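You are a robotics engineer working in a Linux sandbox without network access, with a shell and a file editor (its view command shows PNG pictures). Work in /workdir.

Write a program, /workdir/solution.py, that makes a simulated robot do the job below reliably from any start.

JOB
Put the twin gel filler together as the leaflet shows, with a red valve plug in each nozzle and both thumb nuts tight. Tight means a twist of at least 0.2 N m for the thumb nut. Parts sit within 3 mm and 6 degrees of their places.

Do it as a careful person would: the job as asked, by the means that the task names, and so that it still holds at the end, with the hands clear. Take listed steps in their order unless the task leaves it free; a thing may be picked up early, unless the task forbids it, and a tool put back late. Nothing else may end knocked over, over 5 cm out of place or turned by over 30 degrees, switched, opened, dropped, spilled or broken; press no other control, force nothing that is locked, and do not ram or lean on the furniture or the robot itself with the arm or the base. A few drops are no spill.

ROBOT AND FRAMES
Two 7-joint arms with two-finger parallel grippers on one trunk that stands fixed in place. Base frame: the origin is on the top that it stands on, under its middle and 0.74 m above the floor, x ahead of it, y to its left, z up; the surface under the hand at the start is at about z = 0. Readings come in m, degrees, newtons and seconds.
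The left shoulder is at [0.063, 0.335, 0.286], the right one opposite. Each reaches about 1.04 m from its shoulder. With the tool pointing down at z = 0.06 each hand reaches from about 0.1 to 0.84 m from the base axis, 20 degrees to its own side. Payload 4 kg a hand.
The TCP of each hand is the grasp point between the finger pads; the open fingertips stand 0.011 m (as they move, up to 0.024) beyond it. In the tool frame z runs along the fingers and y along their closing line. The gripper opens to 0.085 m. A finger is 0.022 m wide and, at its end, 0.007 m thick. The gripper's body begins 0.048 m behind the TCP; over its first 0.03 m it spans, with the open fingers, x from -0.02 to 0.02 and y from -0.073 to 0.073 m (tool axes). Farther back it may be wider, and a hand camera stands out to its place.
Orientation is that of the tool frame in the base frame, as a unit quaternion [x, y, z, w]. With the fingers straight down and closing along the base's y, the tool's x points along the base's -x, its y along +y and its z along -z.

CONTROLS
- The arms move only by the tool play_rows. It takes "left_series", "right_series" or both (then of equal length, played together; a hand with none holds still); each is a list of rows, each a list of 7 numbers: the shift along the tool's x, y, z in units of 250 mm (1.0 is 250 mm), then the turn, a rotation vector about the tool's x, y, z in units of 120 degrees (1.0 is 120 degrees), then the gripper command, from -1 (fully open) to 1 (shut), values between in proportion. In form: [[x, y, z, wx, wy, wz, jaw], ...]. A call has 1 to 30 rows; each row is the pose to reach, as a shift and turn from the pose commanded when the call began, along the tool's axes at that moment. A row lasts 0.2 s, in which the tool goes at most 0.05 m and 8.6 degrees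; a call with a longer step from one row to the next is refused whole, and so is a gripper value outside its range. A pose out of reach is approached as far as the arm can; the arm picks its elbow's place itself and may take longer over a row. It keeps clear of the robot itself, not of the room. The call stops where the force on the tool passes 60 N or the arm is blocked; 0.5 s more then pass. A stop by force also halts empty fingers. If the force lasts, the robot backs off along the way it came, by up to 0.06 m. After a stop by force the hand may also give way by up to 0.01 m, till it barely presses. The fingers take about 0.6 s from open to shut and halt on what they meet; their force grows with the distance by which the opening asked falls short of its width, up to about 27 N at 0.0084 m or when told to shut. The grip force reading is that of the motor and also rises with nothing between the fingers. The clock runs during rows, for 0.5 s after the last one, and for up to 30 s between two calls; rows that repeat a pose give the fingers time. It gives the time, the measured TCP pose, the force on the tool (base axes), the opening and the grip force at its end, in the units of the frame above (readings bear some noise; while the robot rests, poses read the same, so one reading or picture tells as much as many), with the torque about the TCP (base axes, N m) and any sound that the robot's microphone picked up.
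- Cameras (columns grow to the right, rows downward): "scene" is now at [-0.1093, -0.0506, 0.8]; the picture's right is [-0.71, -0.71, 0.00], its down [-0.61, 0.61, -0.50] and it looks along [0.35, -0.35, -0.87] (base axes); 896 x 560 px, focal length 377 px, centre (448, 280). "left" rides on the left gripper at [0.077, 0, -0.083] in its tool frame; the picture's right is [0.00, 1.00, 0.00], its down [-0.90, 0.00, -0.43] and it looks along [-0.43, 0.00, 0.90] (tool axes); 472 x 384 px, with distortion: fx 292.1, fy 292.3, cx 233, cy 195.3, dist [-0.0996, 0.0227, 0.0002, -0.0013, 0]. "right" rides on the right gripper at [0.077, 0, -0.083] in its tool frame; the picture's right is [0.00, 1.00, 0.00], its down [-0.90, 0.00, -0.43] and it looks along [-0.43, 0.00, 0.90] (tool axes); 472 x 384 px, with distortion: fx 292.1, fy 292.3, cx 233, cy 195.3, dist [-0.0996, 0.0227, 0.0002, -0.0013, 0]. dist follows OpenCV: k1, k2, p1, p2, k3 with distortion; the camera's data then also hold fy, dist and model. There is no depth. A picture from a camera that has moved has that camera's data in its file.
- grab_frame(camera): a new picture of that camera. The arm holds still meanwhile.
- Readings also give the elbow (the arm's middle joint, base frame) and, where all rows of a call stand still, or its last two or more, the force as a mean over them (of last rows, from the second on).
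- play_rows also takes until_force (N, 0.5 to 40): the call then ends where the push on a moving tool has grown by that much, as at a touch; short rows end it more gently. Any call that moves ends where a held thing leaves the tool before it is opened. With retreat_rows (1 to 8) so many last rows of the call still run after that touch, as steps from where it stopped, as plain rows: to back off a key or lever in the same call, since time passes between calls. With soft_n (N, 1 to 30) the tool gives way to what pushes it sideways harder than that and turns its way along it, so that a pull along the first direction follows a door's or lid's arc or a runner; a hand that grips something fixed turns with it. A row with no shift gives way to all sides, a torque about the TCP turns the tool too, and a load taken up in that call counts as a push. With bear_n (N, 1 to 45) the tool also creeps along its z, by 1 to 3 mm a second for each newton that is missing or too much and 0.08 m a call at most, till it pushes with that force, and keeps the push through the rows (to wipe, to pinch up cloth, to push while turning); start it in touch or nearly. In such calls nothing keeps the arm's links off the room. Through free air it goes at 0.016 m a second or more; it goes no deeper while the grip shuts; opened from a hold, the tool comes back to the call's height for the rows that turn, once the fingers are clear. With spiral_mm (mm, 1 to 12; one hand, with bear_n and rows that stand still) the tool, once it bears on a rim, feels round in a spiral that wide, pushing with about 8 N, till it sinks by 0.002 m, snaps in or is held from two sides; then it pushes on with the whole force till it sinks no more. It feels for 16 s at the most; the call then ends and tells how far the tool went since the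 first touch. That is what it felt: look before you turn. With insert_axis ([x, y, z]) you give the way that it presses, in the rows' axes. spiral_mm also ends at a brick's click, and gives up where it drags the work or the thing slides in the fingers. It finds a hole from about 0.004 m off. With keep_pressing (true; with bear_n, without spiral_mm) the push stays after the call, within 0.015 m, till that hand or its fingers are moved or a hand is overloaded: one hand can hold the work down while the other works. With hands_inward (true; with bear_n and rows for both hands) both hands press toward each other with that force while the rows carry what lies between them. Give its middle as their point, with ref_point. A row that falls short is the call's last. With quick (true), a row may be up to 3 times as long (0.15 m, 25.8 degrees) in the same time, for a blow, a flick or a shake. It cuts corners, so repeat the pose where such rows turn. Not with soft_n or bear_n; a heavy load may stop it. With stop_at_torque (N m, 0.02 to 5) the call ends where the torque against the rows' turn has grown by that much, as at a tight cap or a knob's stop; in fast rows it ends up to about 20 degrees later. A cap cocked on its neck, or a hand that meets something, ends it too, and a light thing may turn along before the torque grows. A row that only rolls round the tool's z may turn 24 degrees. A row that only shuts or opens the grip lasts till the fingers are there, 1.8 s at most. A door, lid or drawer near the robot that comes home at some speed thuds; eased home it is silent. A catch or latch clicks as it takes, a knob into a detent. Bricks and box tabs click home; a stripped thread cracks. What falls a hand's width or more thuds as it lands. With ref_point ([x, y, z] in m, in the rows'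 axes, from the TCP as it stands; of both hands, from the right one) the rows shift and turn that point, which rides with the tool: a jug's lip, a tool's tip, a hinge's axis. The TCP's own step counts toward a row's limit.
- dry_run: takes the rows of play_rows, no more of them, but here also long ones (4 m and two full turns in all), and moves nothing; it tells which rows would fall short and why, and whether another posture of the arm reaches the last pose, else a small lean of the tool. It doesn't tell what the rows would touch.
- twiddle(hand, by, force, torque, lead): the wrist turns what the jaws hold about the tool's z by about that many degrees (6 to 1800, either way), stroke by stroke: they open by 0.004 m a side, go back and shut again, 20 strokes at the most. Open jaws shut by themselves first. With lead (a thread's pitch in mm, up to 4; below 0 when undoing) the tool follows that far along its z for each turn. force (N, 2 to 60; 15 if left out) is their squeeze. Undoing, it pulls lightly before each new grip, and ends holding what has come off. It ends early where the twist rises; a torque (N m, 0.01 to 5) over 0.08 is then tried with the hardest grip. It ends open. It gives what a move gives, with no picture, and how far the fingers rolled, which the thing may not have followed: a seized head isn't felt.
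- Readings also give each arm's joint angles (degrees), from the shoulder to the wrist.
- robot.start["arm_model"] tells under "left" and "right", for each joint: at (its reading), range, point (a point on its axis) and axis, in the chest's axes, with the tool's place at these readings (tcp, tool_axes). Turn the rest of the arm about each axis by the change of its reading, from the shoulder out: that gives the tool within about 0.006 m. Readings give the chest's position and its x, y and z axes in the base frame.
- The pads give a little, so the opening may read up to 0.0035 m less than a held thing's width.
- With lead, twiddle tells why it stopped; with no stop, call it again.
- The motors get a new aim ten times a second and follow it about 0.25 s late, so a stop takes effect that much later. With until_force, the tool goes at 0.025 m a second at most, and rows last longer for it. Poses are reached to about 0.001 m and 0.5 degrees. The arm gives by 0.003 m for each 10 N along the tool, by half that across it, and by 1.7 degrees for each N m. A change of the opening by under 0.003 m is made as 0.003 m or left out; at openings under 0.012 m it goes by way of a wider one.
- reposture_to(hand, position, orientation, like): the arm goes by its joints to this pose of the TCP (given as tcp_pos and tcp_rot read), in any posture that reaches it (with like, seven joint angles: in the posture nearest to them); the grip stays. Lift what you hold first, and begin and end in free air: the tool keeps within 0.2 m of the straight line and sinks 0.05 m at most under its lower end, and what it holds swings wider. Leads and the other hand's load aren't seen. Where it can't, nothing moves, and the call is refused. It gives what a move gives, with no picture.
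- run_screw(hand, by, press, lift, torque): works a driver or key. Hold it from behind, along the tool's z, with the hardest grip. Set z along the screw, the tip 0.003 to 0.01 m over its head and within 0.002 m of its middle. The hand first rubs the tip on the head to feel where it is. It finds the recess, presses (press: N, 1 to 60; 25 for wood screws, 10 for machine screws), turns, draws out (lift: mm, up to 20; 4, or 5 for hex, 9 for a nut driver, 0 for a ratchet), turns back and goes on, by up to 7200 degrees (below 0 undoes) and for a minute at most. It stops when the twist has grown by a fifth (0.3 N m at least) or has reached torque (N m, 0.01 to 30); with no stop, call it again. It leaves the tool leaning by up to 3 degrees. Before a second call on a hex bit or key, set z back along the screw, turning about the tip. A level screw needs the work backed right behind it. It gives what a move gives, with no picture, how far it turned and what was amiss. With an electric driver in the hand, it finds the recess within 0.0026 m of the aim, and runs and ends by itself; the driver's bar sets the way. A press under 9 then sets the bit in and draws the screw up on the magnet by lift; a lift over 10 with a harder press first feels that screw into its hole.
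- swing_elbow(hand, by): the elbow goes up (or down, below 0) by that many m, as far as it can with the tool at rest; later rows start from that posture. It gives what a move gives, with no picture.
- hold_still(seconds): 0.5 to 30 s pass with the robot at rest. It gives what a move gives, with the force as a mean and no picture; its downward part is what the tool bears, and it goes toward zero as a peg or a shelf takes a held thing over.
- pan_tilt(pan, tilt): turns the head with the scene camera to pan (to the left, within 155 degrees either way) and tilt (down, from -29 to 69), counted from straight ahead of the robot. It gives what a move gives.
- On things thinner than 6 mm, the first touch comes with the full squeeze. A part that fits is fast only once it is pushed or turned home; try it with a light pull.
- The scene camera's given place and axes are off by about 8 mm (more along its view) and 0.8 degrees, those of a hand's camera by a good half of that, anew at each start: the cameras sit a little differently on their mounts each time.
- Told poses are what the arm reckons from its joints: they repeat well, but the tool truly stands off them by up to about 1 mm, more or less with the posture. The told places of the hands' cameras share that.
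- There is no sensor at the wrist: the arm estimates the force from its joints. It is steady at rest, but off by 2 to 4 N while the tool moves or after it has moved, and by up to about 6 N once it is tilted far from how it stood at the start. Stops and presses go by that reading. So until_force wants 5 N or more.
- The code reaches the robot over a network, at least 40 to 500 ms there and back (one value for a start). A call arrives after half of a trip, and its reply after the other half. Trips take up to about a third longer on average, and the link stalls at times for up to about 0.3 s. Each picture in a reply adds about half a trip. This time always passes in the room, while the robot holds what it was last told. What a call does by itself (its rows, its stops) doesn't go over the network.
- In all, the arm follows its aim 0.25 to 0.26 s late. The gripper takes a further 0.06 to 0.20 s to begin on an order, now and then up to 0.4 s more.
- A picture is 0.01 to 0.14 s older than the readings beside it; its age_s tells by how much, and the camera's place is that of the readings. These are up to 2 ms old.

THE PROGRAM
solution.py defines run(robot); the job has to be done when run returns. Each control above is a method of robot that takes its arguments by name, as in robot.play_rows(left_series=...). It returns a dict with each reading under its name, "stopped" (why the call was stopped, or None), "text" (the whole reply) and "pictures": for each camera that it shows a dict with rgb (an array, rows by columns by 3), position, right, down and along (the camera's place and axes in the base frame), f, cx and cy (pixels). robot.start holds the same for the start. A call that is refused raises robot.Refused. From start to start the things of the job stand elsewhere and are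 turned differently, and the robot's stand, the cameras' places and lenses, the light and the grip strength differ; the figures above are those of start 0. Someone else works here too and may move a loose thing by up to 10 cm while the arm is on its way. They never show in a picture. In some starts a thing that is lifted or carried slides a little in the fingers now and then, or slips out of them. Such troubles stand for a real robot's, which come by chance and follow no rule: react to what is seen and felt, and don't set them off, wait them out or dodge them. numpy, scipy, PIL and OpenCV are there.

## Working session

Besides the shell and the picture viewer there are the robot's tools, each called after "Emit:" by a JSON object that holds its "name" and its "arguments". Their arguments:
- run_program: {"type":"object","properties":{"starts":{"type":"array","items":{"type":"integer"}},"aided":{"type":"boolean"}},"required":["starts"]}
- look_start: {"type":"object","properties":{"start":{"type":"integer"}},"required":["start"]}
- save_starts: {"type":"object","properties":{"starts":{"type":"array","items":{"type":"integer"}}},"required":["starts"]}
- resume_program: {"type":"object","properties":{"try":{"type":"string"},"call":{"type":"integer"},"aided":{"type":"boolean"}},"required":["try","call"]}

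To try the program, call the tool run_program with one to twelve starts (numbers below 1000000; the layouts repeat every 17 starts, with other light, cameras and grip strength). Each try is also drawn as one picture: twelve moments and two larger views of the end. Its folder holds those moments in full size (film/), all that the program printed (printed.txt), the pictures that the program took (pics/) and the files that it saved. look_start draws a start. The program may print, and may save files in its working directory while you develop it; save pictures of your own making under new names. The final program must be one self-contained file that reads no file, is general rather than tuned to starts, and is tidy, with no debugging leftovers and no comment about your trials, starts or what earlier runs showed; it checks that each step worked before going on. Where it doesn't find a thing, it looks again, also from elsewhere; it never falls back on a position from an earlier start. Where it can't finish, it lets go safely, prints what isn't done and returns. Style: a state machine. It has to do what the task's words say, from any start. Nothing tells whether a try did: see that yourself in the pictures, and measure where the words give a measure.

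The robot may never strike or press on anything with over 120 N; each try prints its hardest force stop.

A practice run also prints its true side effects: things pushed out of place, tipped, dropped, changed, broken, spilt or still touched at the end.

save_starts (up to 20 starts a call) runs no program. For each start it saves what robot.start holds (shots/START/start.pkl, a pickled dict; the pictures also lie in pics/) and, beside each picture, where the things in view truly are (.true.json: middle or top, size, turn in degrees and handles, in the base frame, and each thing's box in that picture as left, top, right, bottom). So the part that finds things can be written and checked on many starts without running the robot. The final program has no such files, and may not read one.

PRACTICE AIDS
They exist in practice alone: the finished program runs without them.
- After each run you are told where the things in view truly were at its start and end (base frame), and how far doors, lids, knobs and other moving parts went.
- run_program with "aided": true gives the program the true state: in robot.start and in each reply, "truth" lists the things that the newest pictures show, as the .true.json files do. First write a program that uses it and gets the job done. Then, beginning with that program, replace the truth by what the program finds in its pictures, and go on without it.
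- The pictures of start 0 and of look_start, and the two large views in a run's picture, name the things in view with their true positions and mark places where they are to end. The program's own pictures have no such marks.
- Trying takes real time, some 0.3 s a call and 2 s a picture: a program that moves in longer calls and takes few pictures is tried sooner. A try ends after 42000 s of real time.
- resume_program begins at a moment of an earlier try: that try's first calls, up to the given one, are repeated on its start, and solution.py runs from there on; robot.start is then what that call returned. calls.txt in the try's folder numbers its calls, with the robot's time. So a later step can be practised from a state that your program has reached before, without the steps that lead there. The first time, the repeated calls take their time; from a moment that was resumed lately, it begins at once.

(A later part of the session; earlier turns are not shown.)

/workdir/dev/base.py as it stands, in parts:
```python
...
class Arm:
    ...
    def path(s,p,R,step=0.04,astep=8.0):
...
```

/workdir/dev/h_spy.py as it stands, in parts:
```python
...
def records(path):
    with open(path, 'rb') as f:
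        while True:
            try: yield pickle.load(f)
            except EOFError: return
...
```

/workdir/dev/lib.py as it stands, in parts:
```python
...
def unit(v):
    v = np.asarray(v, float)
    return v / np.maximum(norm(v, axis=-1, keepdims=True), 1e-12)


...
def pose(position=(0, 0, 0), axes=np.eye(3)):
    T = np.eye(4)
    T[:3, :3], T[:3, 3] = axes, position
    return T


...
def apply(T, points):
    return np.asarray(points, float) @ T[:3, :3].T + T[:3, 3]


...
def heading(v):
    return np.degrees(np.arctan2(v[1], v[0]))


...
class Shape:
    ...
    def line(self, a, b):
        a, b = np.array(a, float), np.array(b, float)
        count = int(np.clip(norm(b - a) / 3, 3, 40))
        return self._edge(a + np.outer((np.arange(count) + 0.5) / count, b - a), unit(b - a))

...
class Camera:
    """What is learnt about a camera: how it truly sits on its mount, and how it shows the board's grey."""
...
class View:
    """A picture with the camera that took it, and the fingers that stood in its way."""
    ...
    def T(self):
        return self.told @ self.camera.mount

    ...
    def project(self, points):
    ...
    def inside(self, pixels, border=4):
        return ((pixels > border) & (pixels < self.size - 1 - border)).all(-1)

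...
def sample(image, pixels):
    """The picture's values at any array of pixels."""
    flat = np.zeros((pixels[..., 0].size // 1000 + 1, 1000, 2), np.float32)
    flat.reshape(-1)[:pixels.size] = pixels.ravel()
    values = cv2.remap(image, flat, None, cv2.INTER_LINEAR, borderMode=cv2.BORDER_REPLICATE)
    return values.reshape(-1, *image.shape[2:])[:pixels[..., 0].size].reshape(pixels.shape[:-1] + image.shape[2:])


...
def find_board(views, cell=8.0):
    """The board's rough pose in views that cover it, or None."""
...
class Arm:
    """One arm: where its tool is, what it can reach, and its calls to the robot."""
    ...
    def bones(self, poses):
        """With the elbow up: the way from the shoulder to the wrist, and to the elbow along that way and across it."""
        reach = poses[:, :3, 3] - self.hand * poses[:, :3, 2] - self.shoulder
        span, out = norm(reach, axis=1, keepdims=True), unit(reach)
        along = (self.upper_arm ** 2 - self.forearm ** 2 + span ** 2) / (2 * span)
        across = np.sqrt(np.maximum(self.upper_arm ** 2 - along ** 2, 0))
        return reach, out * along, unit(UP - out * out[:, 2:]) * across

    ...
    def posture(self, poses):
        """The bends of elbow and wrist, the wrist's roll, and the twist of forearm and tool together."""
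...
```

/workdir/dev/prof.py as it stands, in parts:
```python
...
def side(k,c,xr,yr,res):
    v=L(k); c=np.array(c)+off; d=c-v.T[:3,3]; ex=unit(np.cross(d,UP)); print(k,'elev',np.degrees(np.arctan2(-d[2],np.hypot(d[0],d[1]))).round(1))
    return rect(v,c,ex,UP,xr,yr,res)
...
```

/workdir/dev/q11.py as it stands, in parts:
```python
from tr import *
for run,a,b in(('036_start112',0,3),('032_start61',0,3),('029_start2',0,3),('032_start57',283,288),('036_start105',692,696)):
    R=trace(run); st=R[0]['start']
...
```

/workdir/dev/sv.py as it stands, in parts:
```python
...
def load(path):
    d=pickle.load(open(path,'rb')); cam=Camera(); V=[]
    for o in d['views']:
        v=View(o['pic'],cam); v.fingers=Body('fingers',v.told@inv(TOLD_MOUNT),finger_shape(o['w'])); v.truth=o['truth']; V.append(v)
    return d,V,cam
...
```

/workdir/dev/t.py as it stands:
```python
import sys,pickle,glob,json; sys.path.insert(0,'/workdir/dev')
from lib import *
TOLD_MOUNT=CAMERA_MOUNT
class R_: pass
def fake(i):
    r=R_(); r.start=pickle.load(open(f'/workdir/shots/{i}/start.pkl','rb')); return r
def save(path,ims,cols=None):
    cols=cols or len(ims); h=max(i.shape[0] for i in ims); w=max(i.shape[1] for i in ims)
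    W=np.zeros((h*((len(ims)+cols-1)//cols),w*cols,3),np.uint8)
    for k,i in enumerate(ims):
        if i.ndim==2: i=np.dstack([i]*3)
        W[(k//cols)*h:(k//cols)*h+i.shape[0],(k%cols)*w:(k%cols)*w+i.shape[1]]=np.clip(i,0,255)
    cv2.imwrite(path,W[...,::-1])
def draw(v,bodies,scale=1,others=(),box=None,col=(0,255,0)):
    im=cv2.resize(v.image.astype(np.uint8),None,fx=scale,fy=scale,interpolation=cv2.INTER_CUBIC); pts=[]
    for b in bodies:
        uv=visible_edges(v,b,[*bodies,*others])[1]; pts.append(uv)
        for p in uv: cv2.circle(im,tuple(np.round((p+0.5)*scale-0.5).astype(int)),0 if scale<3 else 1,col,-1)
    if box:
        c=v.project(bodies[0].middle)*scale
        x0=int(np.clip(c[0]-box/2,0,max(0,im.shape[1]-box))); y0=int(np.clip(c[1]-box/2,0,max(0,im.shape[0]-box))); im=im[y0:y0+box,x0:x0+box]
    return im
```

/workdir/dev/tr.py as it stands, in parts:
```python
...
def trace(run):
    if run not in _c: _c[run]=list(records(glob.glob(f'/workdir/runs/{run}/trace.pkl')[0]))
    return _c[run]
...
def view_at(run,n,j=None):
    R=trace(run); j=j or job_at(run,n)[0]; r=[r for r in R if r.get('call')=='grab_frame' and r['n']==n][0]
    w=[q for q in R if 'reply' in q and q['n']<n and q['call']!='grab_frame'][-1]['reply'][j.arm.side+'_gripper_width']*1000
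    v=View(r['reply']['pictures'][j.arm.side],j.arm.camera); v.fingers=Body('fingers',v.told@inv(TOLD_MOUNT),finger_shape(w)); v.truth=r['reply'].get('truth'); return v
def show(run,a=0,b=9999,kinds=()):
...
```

View /workdir/dev/x.png

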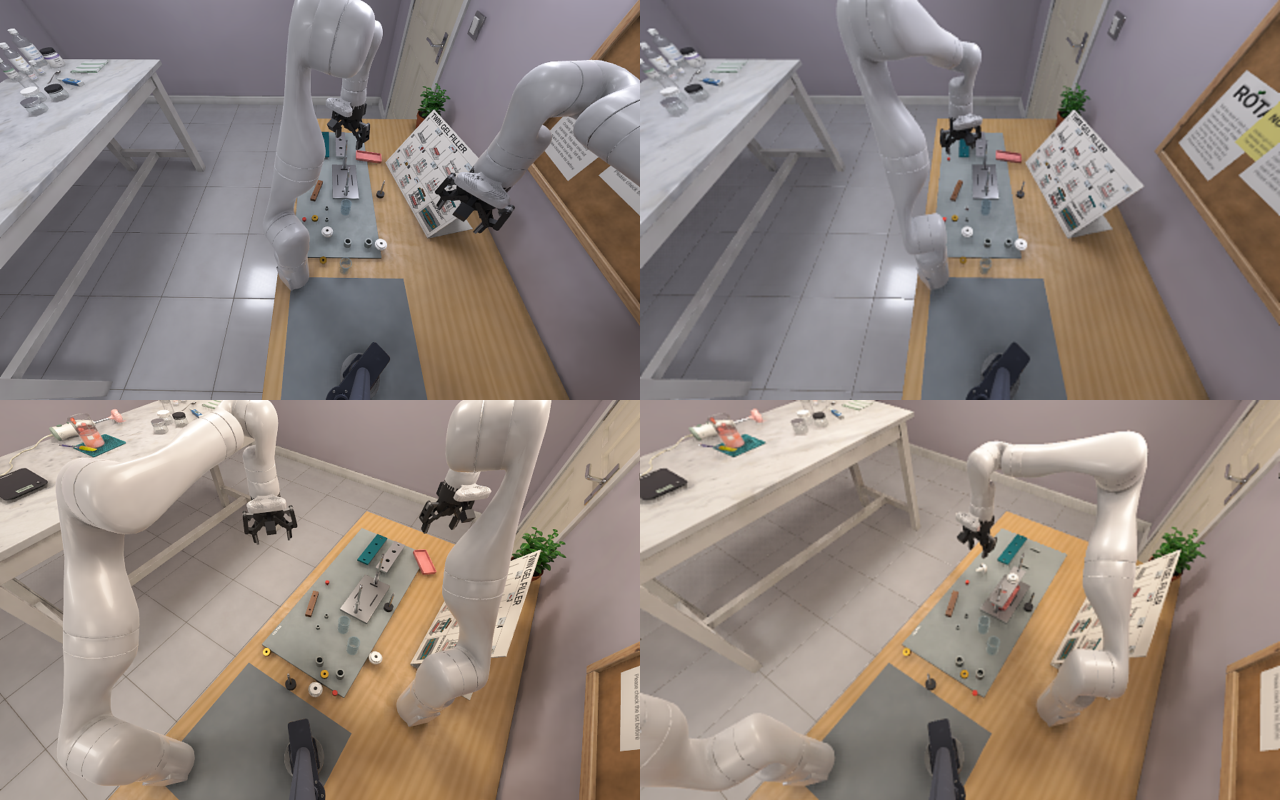

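```bash
cd /workdir/dev && cat > q12.py <<'EOF'
from tr import *
ims=[]
for i in range(17):
    r=fake(i); v=View(r.start['pictures']['scene'],Camera()); T=find_board([v]); Bi=inv(T)
    arms=[Arm(r,s) for s in('left','right')]
    print(i,'yaw',round(heading(T[:3,0])),*[f"{a.side[0]} sh{apply(Bi,a.shoulder)[:2].round()} tcp{apply(Bi,a.T[:3,3]).round()} elb{apply(Bi,1000*np.array(r.start[a.side+'_elbow'])).round()}" for a in arms])
    xs,ys=np.meshgrid(np.arange(-700,900,4.),np.arange(800,-400,-4.))
    P=apply(T,np.dstack([xs,ys,0*xs])); uv=v.project(P); im=sample(v.image,uv)*v.inside(uv)[...,None]
    im=im.astype(np.uint8).copy()
    for y in (400,500,600): cv2.line(im,(0,(800-y)//4),(20,(800-y)//4),(0,255,0)); cv2.line(im,(380,(800-y)//4),(400,(800-y)//4),(0,255,0)); cv2.line(im,(190,(800-y)//4),(210,(800-y)//4),(0,255,0))
    cv2.putText(im,str(i),(4,290),0,0.7,(255,255,0),2); ims.append(im)
save('x.png',ims,5)
for run,n,P in(('036_start112',3,[(246.7,-445.8,396),(-64,-384,684)]),('032_start57',286,[(-29.9,-492.2,664)]),('036_start105',693,[(121,-664,535)])):
    r=R_(); r.start=trace(run)[0]['start']; T=find_board([View(r.start['pictures']['scene'],Camera())]); print(run,apply(inv(T),P))
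EOF
python3 q12.py
```

```text
0 yaw 135 l sh[ 764. -123.] tcp[ 177. -215.  296.] elb[ 490. -182.  600.] r sh[293. 354.] tcp[-90. 248. 354.] elb[218. 301. 697.]
1 yaw 136 l sh[ 771. -136.] tcp[ 228. -141.  364.] elb[ 541. -140.  638.] r sh[309. 348.] tcp[-30. 265. 352.] elb[276. 322. 704.]
2 yaw -134 l sh[ 439. -147.] tcp[-19. -98. 287.] elb[ 284. -109.  675.] r sh[914. 322.] tcp[418. 269. 345.] elb[731. 295. 664.]
3 yaw 135 l sh[ 734. -128.] tcp[ 204. -158.  363.] elb[ 517. -144.  646.] r sh[263. 347.] tcp[-76. 220. 295.] elb[218. 282. 699.]
4 yaw 135 l sh[ 797. -123.] tcp[ 265. -151.  363.] elb[ 578. -137.  645.] r sh[325. 352.] tcp[ -5. 210. 351.] elb[293. 299. 702.]
5 yaw 135 l sh[ 791. -117.] tcp[ 255. -140.  364.] elb[ 568. -132.  642.] r sh[320. 359.] tcp[-131.  203.  310.] elb[180. 225. 660.]
6 yaw 136 l sh[ 817. -126.] tcp[ 284. -144.  363.] elb[ 597. -136.  644.] r sh[354. 357.] tcp[-10. 218. 320.] elb[294. 269. 693.]
7 yaw 135 l sh[ 785. -111.] tcp[ 228. -108.  364.] elb[ 539. -119.  627.] r sh[314. 365.] tcp[-145.  193.  285.] elb[163. 223. 652.]
8 yaw 135 l sh[ 797. -134.] tcp[ 279. -178.  364.] elb[ 593. -170.  652.] r sh[326. 342.] tcp[-126.  192.  293.] elb[184. 209. 659.]
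9 yaw 135 l sh[ 803. -128.] tcp[ 225. -230.  296.] elb[ 539. -204.  604.] r sh[332. 348.] tcp[-136.  206.  286.] elb[173. 217. 653.]
10 yaw -135 l sh[ 382. -138.] tcp[-15.  -6. 313.] elb[290. -52. 687.] r sh[852. 338.] tcp[367. 292. 332.] elb[680. 323. 669.]
11 yaw 135 l sh[ 825. -128.] tcp[ 291. -154.  364.] elb[ 604. -144.  644.] r sh[354. 348.] tcp[-63. 219. 297.] elb[242. 247. 679.]
12 yaw 134 l sh[ 806. -125.] tcp[ 231. -239.  294.] elb[ 545. -219.  602.] r sh[325. 342.] tcp[-76. 194. 346.] elb[235. 239. 684.]
13 yaw 135 l sh[ 802. -128.] tcp[ 260. -143.  364.] elb[ 573. -139.  638.] r sh[333. 349.] tcp[-127.  272.  256.] elb[169. 286. 668.]
14 yaw 135 l sh[ 803. -128.] tcp[ 284. -171.  361.] elb[ 598. -153.  652.] r sh[334. 349.] tcp[-128.  295.  296.] elb[178. 311. 675.]
15 yaw 135 l sh[ 807. -134.] tcp[ 239. -115.  336.] elb[ 552. -122.  620.] r sh[337. 342.] tcp[ -1. 251. 359.] elb[305. 313. 704.]
16 yaw 134 l sh[ 793. -126.] tcp[ 254. -154.  363.] elb[ 566. -142.  640.] r sh[315. 342.] tcp[-41. 254. 339.] elb[265. 307. 702.]
036_start112 [[ 821.4  555.   396. ]
 [1001.9  294.7  684. ]]
032_start57 [[272.7 510.6 664. ]]
036_start105 [[-12.  536.7 535. ]]
```

View /workdir/dev/x.png

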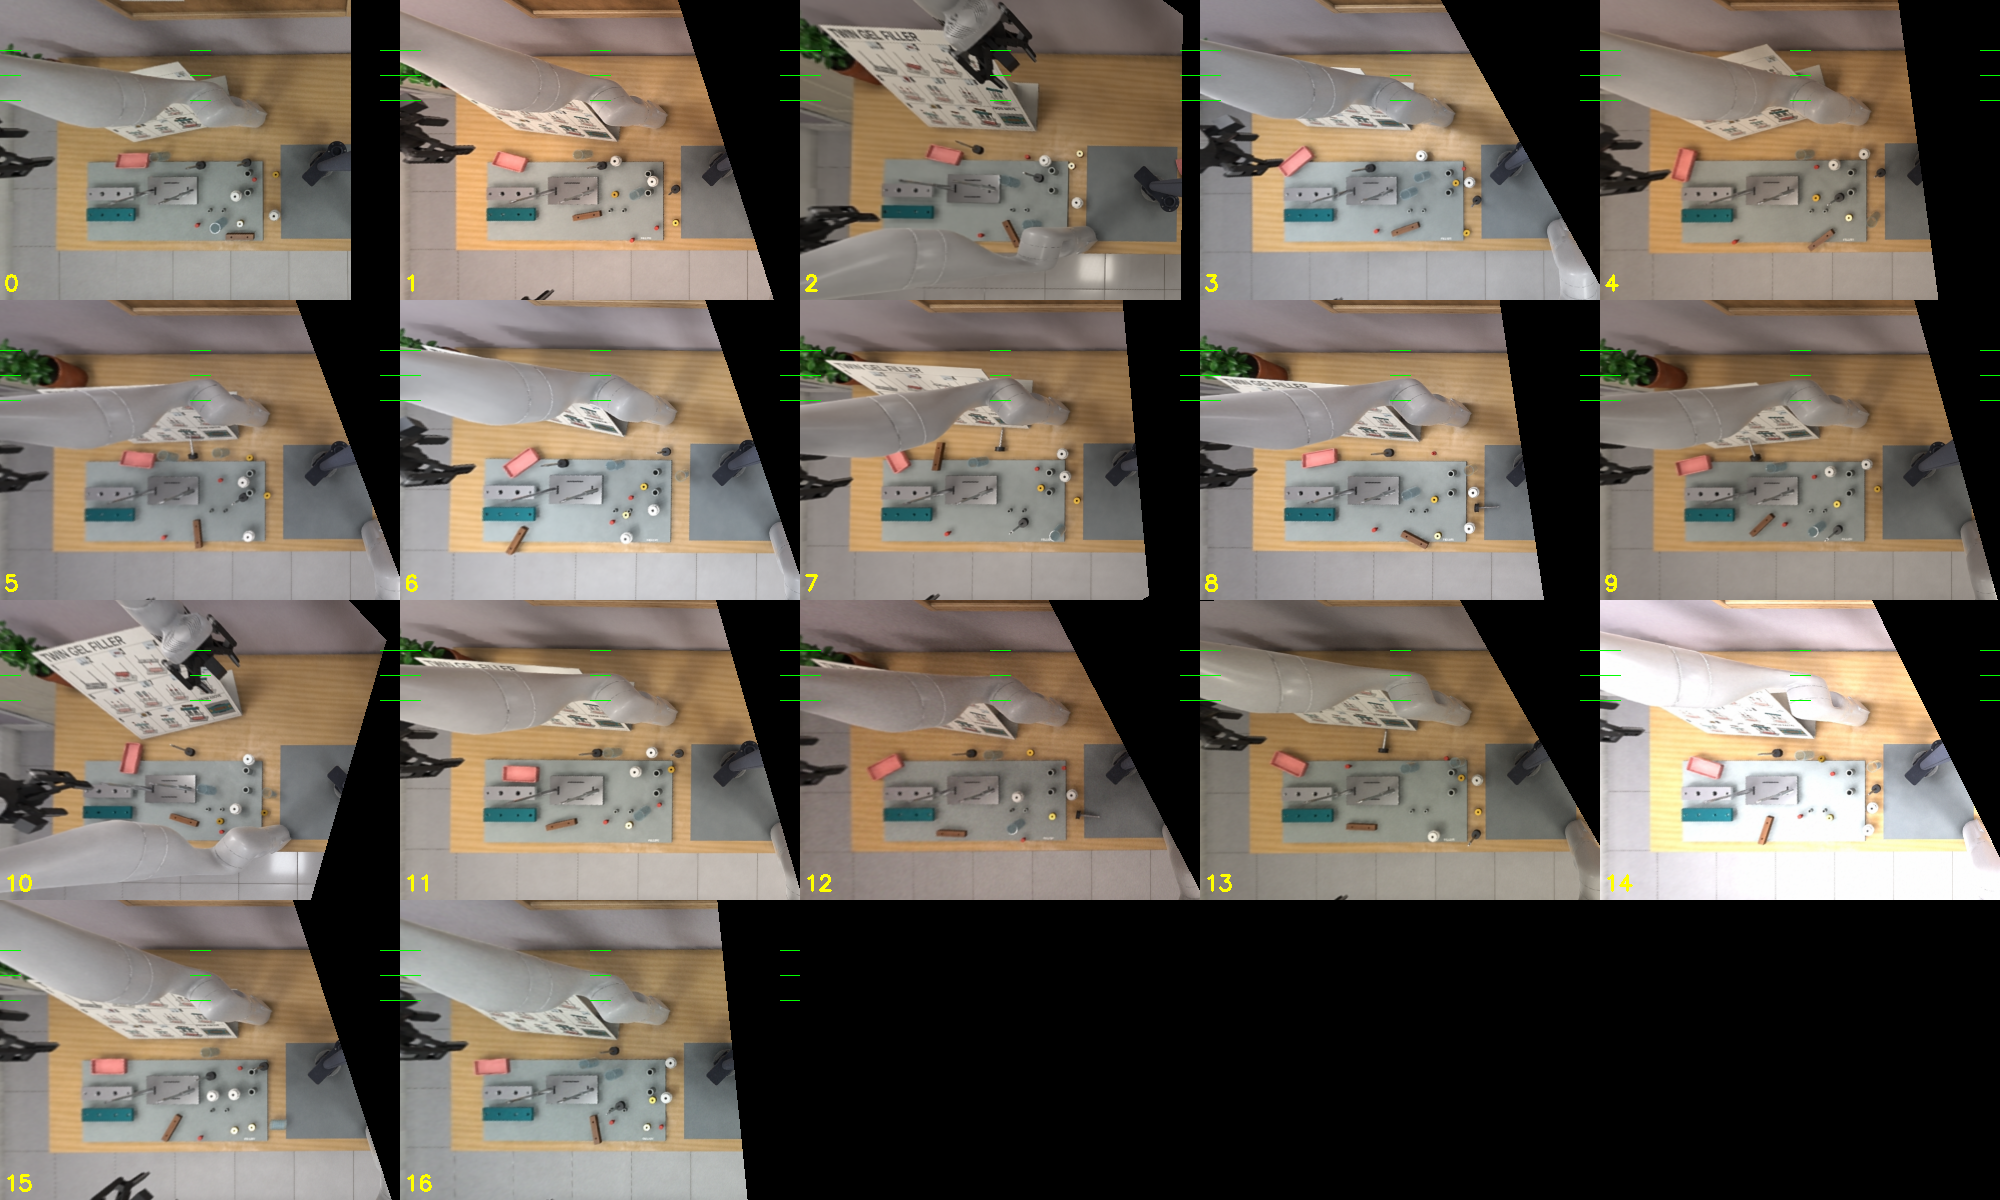

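```bash
cd /workdir/dev && cat > q13.py <<'EOF'
from tr import *
import os
def one(d):
    run=os.path.basename(d)
    R=list(records(d+'/trace.pkl'))
    st=R[0]['start']; r0=R_(); r0.start=st
    arms={s:Arm(r0,s) for s in('left','right')}
    Bi=inv(find_board([View(st['pictures']['scene'],Camera())]))
    rows=[];state=''
    for r in R:
        if 'state' in r: state=r['state']
        elif 'reply' in r and r['call']!='grab_frame' and r['call']!='pan_tilt':
            s=r['args'].get('hand') or ('left' if 'left_series' in r['args'] else 'right'); o=r['reply']; a=arms[s]
            T=pose(1000*np.array(o[s+'_tcp_pos']),Rotation.from_quat(o[s+'_tcp_rot']).as_matrix())
            reach,along,across=a.bones(T[None]); el=1000*np.array(o[s+'_elbow'])
            off=el-a.shoulder-along[0]; aside=np.cross(unit(reach[0]),across[0])
            sw=np.degrees(np.arctan2(off@aside,off@across[0]))
            rows.append(dict(run=run,n=r['n'],state=state,side=s,T=T,elbow=apply(Bi,el),nominal=apply(Bi,a.shoulder+along[0]+across[0]),sw=sw,q=np.array(o[s+'_joint angles']),post=np.ravel(a.posture(T)),tcp=apply(Bi,T[:3,3]),rows=len(r['args'].get(s+'_series',[])),reach=reach[0]@Bi[:3,:3].T,stopped=o['stopped']))
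    return rows
ds=[d for p in ('029','032','036') for d in sorted(glob.glob(f'/workdir/runs/{p}_*'))]
A=[r for d in ds for r in one(d)]
pickle.dump(A,open('elbows.pkl','wb'))
print(len(A))
EOF
python3 q13.py; cat > q14.py <<'EOF'
from t import *
np.set_printoptions(precision=0,suppress=True,linewidth=220)
A=pickle.load(open('elbows.pkl','rb'))
y=np.array([r['elbow'][1] for r in A]); print(np.histogram(y,[-900,300,350,400,420,440,460,480,500,600])[0])
last=None
for r in A:
    if r['elbow'][1]>425:
        if last and last['run']==r['run'] and r['n']-last['n']<4 and r['elbow'][1]<last['elbow'][1]+8: last=r; continue
        last=r
        print(r['run'][4:],r['n'],r['state'],r['side'][0],'elb',r['elbow'],'nom',r['nominal'],'sw',round(r['sw']),'q',r['q'],'post',r['post'],'tcp',r['tcp'])
EOF
python3 q14.py | cut -c1-220
```

```text
14246
[12987   952   275    10     7     8     2     0     5]
start42 131 search r elb [320. 456. 695.] nom [346. 450. 697.] sw 5 q [ 47. -13.  14. 140.   4.  54.  94.] post [139.  53.  98.  98.] tcp [287. 204. 200.]
start48 338 pick r elb [176. 466. 665.] nom [351. 448. 692.] sw 38 q [ 91. -26.  38. 103.  16.  98.  70.] post [102.  93. 101. 101.] tcp [230. 158. 400.]
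start54 18 survey r elb [294. 430. 693.] nom [292. 431. 694.] sw -1 q [ 35. -14.  -2. 101.  -1.  93.  97.] post [101.  93.  95.  95.] tcp [264. 118. 401.]
start57 18 survey r elb [345. 425. 696.] nom [346. 425. 697.] sw 0 q [ 29. -13.   0. 101.  -0.  92. 106.] post [100.  92. 105. 105.] tcp [264. 121. 400.]
start57 284 search r elb [270. 457. 684.] nom [363. 370. 704.] sw 24 q [ 65. -20.  57. 137.  20.  55. -50.] post [136.  51. -22. -22.] tcp [172. 217. 197.]
start57 286 search r elb [273. 511. 664.] nom [413. 417. 689.] sw 34 q [ 59. -26.  36. 113.  16.  90. -55.] post [112.  85. -25. -24.] tcp [174. 215. 351.]
start57 290 pick r elb [156. 480. 642.] nom [390. 452. 685.] sw 51 q [ 92. -33.  34. 105.  18. 102.  -2.] post [104.  94.  42.  41.] tcp [233. 181. 400.]
start59 124 search r elb [344. 441. 697.] nom [340. 442. 697.] sw -1 q [ 29. -12.  -1. 140.   0.  52.  99.] post [140.  53.  96.  97.] tcp [280. 200. 196.]
start105 490 search r elb [276. 439. 696.] nom [266. 439. 697.] sw -2 q [ 36. -13.  -4. 101.  -1.  92.  95.] post [100.  92.  92.  92.] tcp [257. 123. 399.]
start105 693 carry r elb [-12. 537. 535.] nom [ 40. 309. 641.] sw 49 q [-78.  54. -65. 126. -37. -27.  89.] post [128.  34. 166.  33.] tcp [-234.  134.  140.]
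start110 128 search r elb [337. 435. 696.] nom [343. 433. 697.] sw 1 q [ 35. -13.   4. 140.   2.  53.  98.] post [139.  52.  97.  98.] tcp [279. 191. 197.]
start119 121 search r elb [342. 430. 697.] nom [340. 431. 698.] sw 0 q [ 30. -12.   0. 100.   0.  92. 106.] post [100.  92. 105. 105.] tcp [264. 127. 400.]
```

```bash
cd /workdir/dev && cat > q15.py <<'EOF'
from t import *
import collections
np.set_printoptions(precision=0,suppress=True,linewidth=220)
A=pickle.load(open('elbows.pkl','rb'))
a=Arm(fake(0),'right'); al=Arm(fake(2),'left')
for r in A:
    arm=a if r['side']=='right' else al
    reach,along,across=arm.bones(r['T'][None]); up=(along+across)[0]; out=unit(reach[0]*(1,1,0))
    r['q2']=np.degrees(np.arctan2(up@out,up[2])); r['h']=norm(reach[0,:2])
B=[r for r in A if r['n']>2]
for lo,hi in zip(range(-25,20,5),range(-20,25,5)):
    S=[r for r in B if lo<=r['q2']<hi]
    if S: print(lo,hi,len(S),'max elbow y',round(max(r['elbow'][1] for r in S)),'|sw| max',round(max(abs(r['sw']) for r in S)),'h',round(min(r['h'] for r in S)),dict(collections.Counter(r['state'] for r in S)))
print('large swings')
last=None
for r in B:
    if abs(r['sw'])>30 and not(last and last['run']==r['run'] and r['n']-last['n']<6): print(r['run'][4:],r['n'],r['state'],'sw',round(r['sw']),'q2',round(r['q2']),'elb',r['elbow'],'post',r['post'])
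    if abs(r['sw'])>30: last=r
EOF
python3 q15.py | cut -c1-250 | awk 'NR<11 || !/run_down|tighten/'
```

```text
-20 -15 6 max elbow y 511 |sw| max 51 h 139 {'survey': 2, 'search': 2, 'pick': 2}
-15 -10 24 max elbow y 466 |sw| max 38 h 146 {'search': 11, 'pick': 5, 'survey': 8}
-10 -5 48 max elbow y 457 |sw| max 41 h 179 {'search': 17, 'survey': 22, 'give_up': 1, 'pick': 8}
-5 0 89 max elbow y 396 |sw| max 40 h 211 {'survey': 37, 'pick': 15, 'search': 37}
0 5 29 max elbow y 352 |sw| max 26 h 227 {'survey': 7, 'search': 17, 'pick': 4, 'give_up': 1}
5 10 72 max elbow y 351 |sw| max 44 h 240 {'search': 43, 'pick': 18, 'advance': 3, 'survey': 6, 'find_bench': 2}
10 15 450 max elbow y 325 |sw| max 73 h 249 {'pick': 104, 'search': 63, 'release': 25, 'run_down': 123, 'survey': 5, 'find_bench': 4, 'advance': 27, 'tighten': 68, 'carry': 8, 'line_up': 8, 'press': 9, 'insert': 4, 'finish': 2}
15 20 2666 max elbow y 368 |sw| max 78 h 253 {'survey': 27, 'search': 163, 'pick': 285, 'advance': 101, 'carry': 53, 'line_up': 97, 'insert': 68, 'press': 154, 'release': 48, 'run_down': 962, 'tighten': 672, 'finish': 19, 'gauge': 6, 'try_floor': 5, 
large swings
start12 234 pick sw 32 q2 31 elb [122. 163. 607.] post [ 99.  50. 115. 114.]
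start12 290 search sw 33 q2 28 elb [276.  90. 621.] post [91. 62. 27. 27.]
start12 335 pick sw 32 q2 55 elb [505.  18. 495.] post [86. 77.  9. 44.]
start12 354 pick sw 50 q2 38 elb [ 26. 193. 540.] post [ 82.  61. 106. 106.]
start15 164 search sw 32 q2 27 elb [245. 105. 623.] post [102.  51. 112. 112.]
start15 187 pick sw 55 q2 63 elb [ -5. 115. 377.] post [ 82.  84. 136.  91.]
start2 5 survey sw -42 q2 60 elb [ 78. -47. 478.] post [  21.   99. -158. -158.]
start34 8 survey sw -32 q2 43 elb [104. 144. 567.] post [  64.   64. -123. -136.]
start34 157 carry sw 43 q2 57 elb [-42. 310. 455.] post [ 75.  69. 132.  92.]
start34 372 pick sw -35 q2 64 elb [ 56.  87. 450.] post [ 36.  80. -35. -35.]
start35 4 survey sw 32 q2 43 elb [ 52. 314. 567.] post [ 56.  81. 156. 156.]
start35 10 survey sw 32 q2 34 elb [121. 220. 605.] post [ 73.  73. 127. 126.]
start35 228 carry sw 45 q2 24 elb [ 92. 352. 608.] post [87. 70. 20. 19.]
start42 170 carry sw -58 q2 50 elb [438.  -3. 468.] post [  68.   96. -115.  -67.]
start42 202 search sw -34 q2 40 elb [243.  68. 576.] post [  77.   63. -113. -113.]
start42 273 carry sw 45 q2 61 elb [-63. 318. 432.] post [ 67.  72. 128.  89.]
start42 292 pick sw 40 q2 57 elb [-48. 317. 467.] post [ 64.  75. 104.  70.]
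start45 5 survey sw 33 q2 40 elb [ 36. 328. 581.] post [ 63.  78. 154. 154.]
start45 11 survey sw 32 q2 32 elb [104. 223. 612.] post [ 76.  72. 124. 124.]
start45 151 carry sw -60 q2 48 elb [205.   6. 482.] post [  61.   93. -105.  -64.]
start45 475 carry sw -30 q2 39 elb [476.  89. 580.] post [104.  47.  11.  14.]
start48 273 pick sw -34 q2 11 elb [290. 153. 660.] post [108.  61. -35. -35.]
start48 338 pick sw 38 q2 -15 elb [176. 466. 665.] post [102.  93. 101. 101.]
start48 414 carry sw -40 q2 59 elb [385. -33. 457.] post [71. 89. -5. -9.]
start52 5 survey sw 33 q2 39 elb [ 42. 325. 581.] post [ 63.  77. 156. 156.]
start52 11 survey sw 33 q2 31 elb [106. 218. 614.] post [ 78.  71. 125. 125.]
start52 355 pick sw -33 q2 64 elb [ 58.  75. 453.] post [ 34.  81. -35. -35.]
start54 5 survey sw 39 q2 32 elb [  4. 354. 599.] post [ 77.  71. 155. 154.]
start54 17 survey sw -31 q2 -14 elb [430. 382. 677.] post [101.  93.  95.  95.]
start54 292 pick sw -32 q2 56 elb [ 55.  43. 496.] post [ 51.  72. -37. -37.]
start56 294 carry sw -42 q2 72 elb [336. -73. 376.] post [  59.   88. -137.  -87.]
start56 313 pick sw 35 q2 60 elb [-61. 280. 459.] post [ 62.  80. 129.  93.]
start56 399 search sw -30 q2 40 elb [229.  53. 583.] post [  77.   63. -113. -112.]
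start56 525 pick sw -36 q2 64 elb [ 43.  66. 451.] post [ 36.  80. -35. -35.]
start56 564 search sw -44 q2 8 elb [526. 235. 637.] post [ 120.   52. -107. -106.]
start56 582 search sw -31 q2 15 elb [483. 226. 656.] post [121.  45. -81. -81.]
start56 672 pick sw -36 q2 29 elb [480. 114. 604.] post [111.  41. -89. -89.]
start57 5 survey sw 40 q2 37 elb [ 22. 343. 579.] post [ 68.  75. 156. 155.]
start57 11 survey sw 38 q2 29 elb [ 76. 228. 610.] post [ 81.  70. 124. 123.]
start57 286 search sw 34 q2 -17 elb [273. 511. 664.] post [112.  85. -25. -24.]
start57 314 search sw -38 q2 37 elb [284.  31. 577.] post [ 82.  61. -83. -82.]
start57 363 pick sw 41 q2 64 elb [-34. 176. 441.] post [ 34.  82. -35. -35.]
start57 377 insert sw 30 q2 26 elb [ 83. 301. 630.] post [ 99.  55. -42. -42.]
start58 265 pick sw -33 q2 24 elb [199. 154. 625.] post [ 128.   42.  -92. -105.]
start58 337 pick sw 40 q2 64 elb [-12. 202. 443.] post [ 35.  81. -35. -35.]
start58 365 pick sw 34 q2 25 elb [223. 129. 619.] post [121.  34. -33. -33.]
start59 3 find_bench sw -32 q2 8 elb [322. 193. 674.] post [  97.   76. -166. -166.]
start59 25 search sw -32 q2 44 elb [ 50. 195. 561.] post [ 61.  76. -51. -51.]
start59 183 search sw 39 q2 43 elb [ 25. 224. 551.] post [ 73.  65. 113. 113.]
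start59 361 pick sw 31 q2 64 elb [-25. 191. 453.] post [ 37.  80. -35. -35.]
start59 389 pick sw 33 q2 23 elb [115. 227. 628.] post [123.  35.  48.  48.]
start61 26 search sw -49 q2 66 elb [ 64.  18. 445.] post [ 17.  98. -51. -51.]
start61 42 search sw -30 q2 60 elb [ 59. -41. 483.] post [36. 84. 53. 53.]
start61 64 search sw -34 q2 66 elb [ 62.  11. 448.] post [26. 76. 28. 22.]
start61 190 give_up sw -34 q2 68 elb [  17. -158.  424.] post [ 12.  90. 114. 142.]
start105 220 search sw 34 q2 12 elb [181. 157. 653.] post [125.  43. 110. 110.]
start105 227 pick sw 32 q2 55 elb [488.  51. 492.] post [89. 82. 18. 42.]
start105 241 pick sw 34 q2 51 elb [454.  41. 511.] post [94. 77.  1. 24.]
start105 254 pick sw 34 q2 35 elb [  6. 184. 574.] post [137.  43. -10. -73.]
start105 275 search sw 31 q2 43 elb [  4. 167. 563.] post [70. 66. 29. 29.]
start105 693 carry sw 49 q2 33 elb [-12. 537. 535.] post [128.  34. 166.  33.]
start105 832 search sw 32 q2 27 elb [198. 110. 629.] post [ 93.  60. 109. 109.]
start110 192 search sw -36 q2 43 elb [220.  41. 559.] post [ 71.  66. -52. -53.]
start110 216 pick sw -30 q2 33 elb [390.  73. 602.] post [114.  33. -91. -91.]
start110 322 carry sw -43 q2 39 elb [493.  45. 530.] post [ 131.   45. -161.  -43.]
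start111 231 pick sw -31 q2 39 elb [389.  34. 572.] post [ 118.   30. -143.  -45.]
start112 27 search sw -36 q2 66 elb [ 69.  33. 456.] post [ 19.  98. -52. -52.]
start112 95 carry sw -36 q2 33 elb [ 136. -184.  595.] post [  90.   58. -113. -113.]
start112 425 carry sw -38 q2 57 elb [ 86.  52. 470.] post [ 80.  85.  -5. -10.]
start113 275 pick sw -31 q2 64 elb [ 56.  89. 455.] post [ 35.  81. -35. -34.]
start113 377 carry sw -37 q2 39 elb [516.  83. 560.] post [103.  48.  12.  14.]
start114 5 survey sw 36 q2 40 elb [ 37. 327. 576.] post [ 63.  78. 156. 156.]
start114 11 survey sw 33 q2 31 elb [103. 223. 613.] post [ 78.  70. 125. 125.]
start114 321 pick sw 33 q2 37 elb [ 86. 192. 587.] post [ 83.  60. -56. -56.]
start114 348 pick sw 37 q2 64 elb [-16. 186. 448.] post [ 35.  81. -35. -35.]
start114 383 carry sw 31 q2 30 elb [ 89. 309. 622.] post [ 81.  69. -37. -37.]
start115 334 carry sw -46 q2 29 elb [539. 124. 564.] post [ 132.   48. -157.  -54.]
start116 7 survey sw -34 q2 42 elb [103. 145. 567.] post [  66.   63. -125. -137.]
start116 267 carry sw -33 q2 18 elb [323. 160. 655.] post [ 93.  71. -76. -76.]
start116 398 carry sw -43 q2 63 elb [420. -24. 431.] post [ 61.  94.  -9. -15.]
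start117 229 pick sw 49 q2 63 elb [-26.  94. 395.] post [ 83.  83. 136.  91.]
start118 7 survey sw -39 q2 41 elb [107. 110. 561.] post [  68.   62. -121. -135.]
start118 145 carry sw -34 q2 34 elb [258.  58. 595.] post [90. 71. -0. -1.]
start118 186 pick sw -35 q2 33 elb [392.  52. 595.] post [102.  46. -44. -44.]
start118 222 carry sw -32 q2 27 elb [262.  97. 627.] post [ 94.  59. -10. -10.]
start118 287 carry sw -31 q2 24 elb [294. 115. 644.] post [84. 82. 12. 14.]
start118 309 pick sw -49 q2 64 elb [ 64.  46. 434.] post [ 37.  80. -34. -34.]
start119 99 search sw 38 q2 43 elb [302.  19. 553.] post [ 70.  67. 113. 113.]
start119 178 pick sw -31 q2 36 elb [324.  57. 594.] post [  94.   50. -113. -113.]
start119 344 pick sw -45 q2 64 elb [ 48.  65. 439.] post [ 35.  81. -35. -35.]
start119 379 carry sw -31 q2 29 elb [215. 119. 624.] post [82. 68. -7. -7.]
start120 177 search sw 40 q2 46 elb [ 21. 183. 536.] post [65. 69. 53. 53.]
start120 206 carry sw 39 q2 22 elb [ 66. 298. 617.] post [109.  46. 103. 116.]
start120 497 carry sw -30 q2 34 elb [463.  87. 598.] post [114.  33. -96. -86.]
start120 507 release sw -30 q2 24 elb [460. 145. 637.] post [109.  47. -92. -86.]
```

```bash
cd /workdir && grep -n "def \|^class \|LEAFLET" src/20_shapes.py && sed -n '/def block/,/return self/p;/def distance/,/^$/p;/^def clearance/,/^$/p;/^def least_gap/,/^$/p' src/20_shapes.py && cat dev/ed.py && cp -r src dev/src_036
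```

```text
3:class Shape:
6:    def __init__(self, contrast=5.0):
13:    def _edge(self, points, tangents):
18:    def _solid(self, middle, half, is_round, opaque):
24:    def line(self, a, b):
29:    def ring(self, r, z, x=0, y=0):
34:    def frame(self, hx, hy, z, x=0, y=0, corner=0):
40:    def rod(self, r, z0, z1, x=0, y=0, foot=None, opaque=True, painted=True):
52:    def block(self, hx, hy, z0, z1, x=0, y=0, opaque=True, painted=True):
59:    def core(self):
65:    def stem(self):
71:    def hull(self):
81:    def height(self):
84:    def outline(self, eye):
100:    def hides(self, points, eye, grow):
115:    def distance(self, points):
125:    def balls(self):
143:LEAFLET_HALF = (210, 148.5)
144:LEAFLET_FACE = shift(z=5.4) @ turn(x=60) @ shift(y=LEAFLET_HALF[1])    # from the middle of its foot
147:def board_shape():
151:def base_shape():
162:def plate_shape(post_hole, bore_hole):
169:def pan_shape():
178:def bar_shape():
183:def with_fittings(shape):
197:    "leaflet": Shape().block(*LEAFLET_HALF, -3, 0).frame(*LEAFLET_HALF, 0)
216:class Body:
225:    def __post_init__(self):
229:    def middle(self):
232:    def hides(self, points, eye, grow=-0.4):
237:def least_gap(middles, radii, bodies):
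249:def clearance(poses, balls, bodies):
254:def fingertip(opening):
259:def gripper_balls(opening):
280:def finger_shape(opening):
    def block(self, hx, hy, z0, z1, x=0, y=0, opaque=True, painted=True):
        self._solid((x, y, (z0 + z1) / 2), (hx, hy, (z1 - z0) / 2), False, opaque)
        if painted:
            self.painted.append(np.array(list(itertools.product((x - hx, x + hx), (y - hy, y + hy), (z0, z1)))))
        return self
    def distance(self, points):
        """How far the points are from the nearest solid; below zero inside it."""
        offset = points[:, None] - self.solids[:, :3]
        gap = np.abs(offset) - self.solids[:, 3:6]
        is_round = self.solids[:, 6] > 0
        gap[:, is_round, 0] = norm(offset[:, is_round, :2], axis=2) - self.solids[is_round, 3]
        gap[:, is_round, 1] = -np.inf
        return (norm(np.maximum(gap, 0), axis=2) + np.minimum(gap.max(2), 0)).min(1)

def least_gap(middles, radii, bodies):
    """For each row of balls, their least distance from the bodies."""
    radii = np.broadcast_to(radii, middles.shape[:2])
    gaps = np.full(radii.shape, 60.0)
    for body in bodies:
        near = norm(middles - body.middle, axis=2) < body.shape.radius + radii + 30
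        if near.any():
            found = body.shape.distance(apply(inv(body.T), middles[near])) - radii[near] - body.margin
            gaps[near] = np.minimum(gaps[near], found)
    return gaps.min(1)

def clearance(poses, balls, bodies):
    """For each pose of the balls, their least distance from the bodies."""
    return least_gap(spread_over(np.asarray(poses).reshape(-1, 4, 4), balls[:, :3]), balls[:, 3], bodies)

import re
def sub(f,a,b,cnt=1):
    p='/workdir/src/'+f; s=open(p).read(); assert s.count(a)>=1,(f,a[:60]); assert cnt!=1 or s.count(a)==1,('many',a[:60]); open(p,'w').write(s.replace(a,b))
def func(f,name,new):
    """replace def name (method or function) wholly"""
    p='/workdir/src/'+f; L=open(p).read().split('\n'); i=[k for k,l in enumerate(L) if re.match(r'\s*def '+name+r'\(',l)]; assert len(i)==1,(name,i); i=i[0]
    ind=len(L[i])-len(L[i].lstrip()); k=i+1
    while k<len(L) and (not L[k].strip() or len(L[k])-len(L[k].lstrip())>ind): k+=1
    while not L[k-1].strip(): k-=1
    if not new:
        while k<len(L) and not L[k].strip() and not L[i-1].strip() and i>0: i-=1
    L[i:k]=new.strip('\n').split('\n') if new else []; open(p,'w').write('\n'.join(L))
```

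```bash
cd /workdir/dev && cat stock.py plantest.py | cut -c1-260
```

```text
from cal import *
def fresh(p):
    d,V,board,P=loaded(p); r=R_(); r.start=d.get('start') or fake(14).start; j=Job(r); j.arm=Arm(r,d['side']); j.arm.camera=V[0].camera; j.plan=Planner(j.arm); j.board=board
    j.plan.fixed+=[board,find_leaflet(V,board)]; j.plan.filler=[P[0]]; j.plan.loose=P[1:]
    for b in P[1:]: b.resting,b.score,b.margin=True,1,1
    j.arm.T=V[-1].fingers.T
    return j,V
def cached(p):
    j,V=fresh(p); j.plan.loose=[Body(k,T,resting=r,score=s,margin=m) for k,T,r,s,m in pickle.load(open(p.replace('survey','stock'),'rb'))]; return j,V
if __name__=='__main__':
  for p in surveys()[int(sys.argv[1])::2]:
    j,V=fresh(p); t0=time.time(); j.take_stock(V); T=truth_bodies(V)
    pickle.dump([(b.kind,b.T,b.resting,b.score,b.margin) for b in j.plan.loose],open(p.replace('survey','stock'),'wb'))
    err=[(b.kind,min(norm(t.c-b.middle) for t in T if t.kind==b.kind)) for b in j.plan.loose]
    s=''
    for dx,dy,a in ((90,-30,20),(-70,60,-10),(30,-90,0)):
        f=[Body('base',j.base.T@shift(dx,dy)@turn(z=a))]; ok=find_filler(V[1:5],f,j.plan.fixed); s+=f' {ok} {norm(f[0].middle-j.base.middle):.1f}'
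    print(p[-13:-11],len(err),[(k,round(e)) for k,e in err if e>4],s,round(time.time()-t0,1))
from stock import *
def go(j,T,tag):
    t0=time.time(); r=j.plan.route(T,22) or j.plan.route(T,8)
    j.arm.T=T
    return '' if r and time.time()-t0<2 else f' [{tag} {"NO ROUTE" if not r else ""} {time.time()-t0:.0f}s]'
for p in surveys()[int(sys.argv[1])::2]:
    j,V=cached(p); j.inspected=set(j.plan.loose); n=int(p[-13:-11]); out=[]; j.retry=lambda r,s:s
    while j.done<len(STEPS):
        t0=time.time(); j.task=None; s=j.choose(); t=j.task; dt=time.time()-t0
        if not t:
            part=[b for b in j.plan.loose if b.kind==j.step.kind][0]
            out.append(f'{j.step.kind}: NO TASK tilt {tilt(part.T):.0f}'); j.plan.loose.remove(part); j.plan.filler.append(Body(j.step.kind,j.base.T@j.seat())); j.done+=1; j.inspected=set(j.plan.loose); continue
        part=t.part; tl=tilt(part.T); part.T=t.T; j.arm.opening=t.opening; tool=part.T@t.grasp.T
        m=go(j,tool@shift(z=-HOVER),'hover'); j.arm.T=shift(z=40)@tool; j.arm.opening=t.grasp.width
        j.plan.loose.remove(part); j.plan.load=Body(part.kind,inv(t.grasp.T))
        if not j.choose_pose(): m+=' NO POSE'
        m+=go(j,shift(*-j.step.aside*j.final*j.base.T[:3,1])@j.aim(t.place.lead+25),'over')
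        j.arm.T=j.aim(0)@shift(z=-45); b=Body(part.kind,j.goal()); j.plan.load=None; j.arm.opening=t.grasp.loose
        if m or not j.final or t.grasp.lean>0 or t.score<20 or dt>5: out.append(f'{part.kind}(tilt {tl:.0f}) lean {t.grasp.lean} w {t.grasp.width} sc {t.score:.0f} {"" if j.final else "RELAY tilt %.0f"%tilt(b.T)} {dt:.0f}s{m}')
        if j.final:
            j.plan.filler.append(b)
            if b.kind=='pan':
                for sd in(-1,1):
                    if j.tool_over(shift(*apply(b.T,(30*sd,8*sd,2))),0,b) is None: out.append('pan NO FEEL')
            if j.step.push or b.kind in('nut','clamp plate'):
                if j.tool_over(shift(*apply(b.T,(0,0,b.shape.height))),0 if j.step.push else 14,b) is None: out.append(f'{b.kind} NO FEEL')
            j.done+=1; j.arm.T=shift(z=max(0,CLEAR-j.arm.T[2,3]))@j.arm.T
        else:
            b.resting,b.score,b.margin=True,1,1.5; j.plan.loose.append(b); j.inspected.add(b); j.arm.T=shift(z=max(0,150-j.arm.T[2,3]))@j.arm.T
            if len(out)>14: break
    print(n%17,' | '.join(out),flush=True)
```

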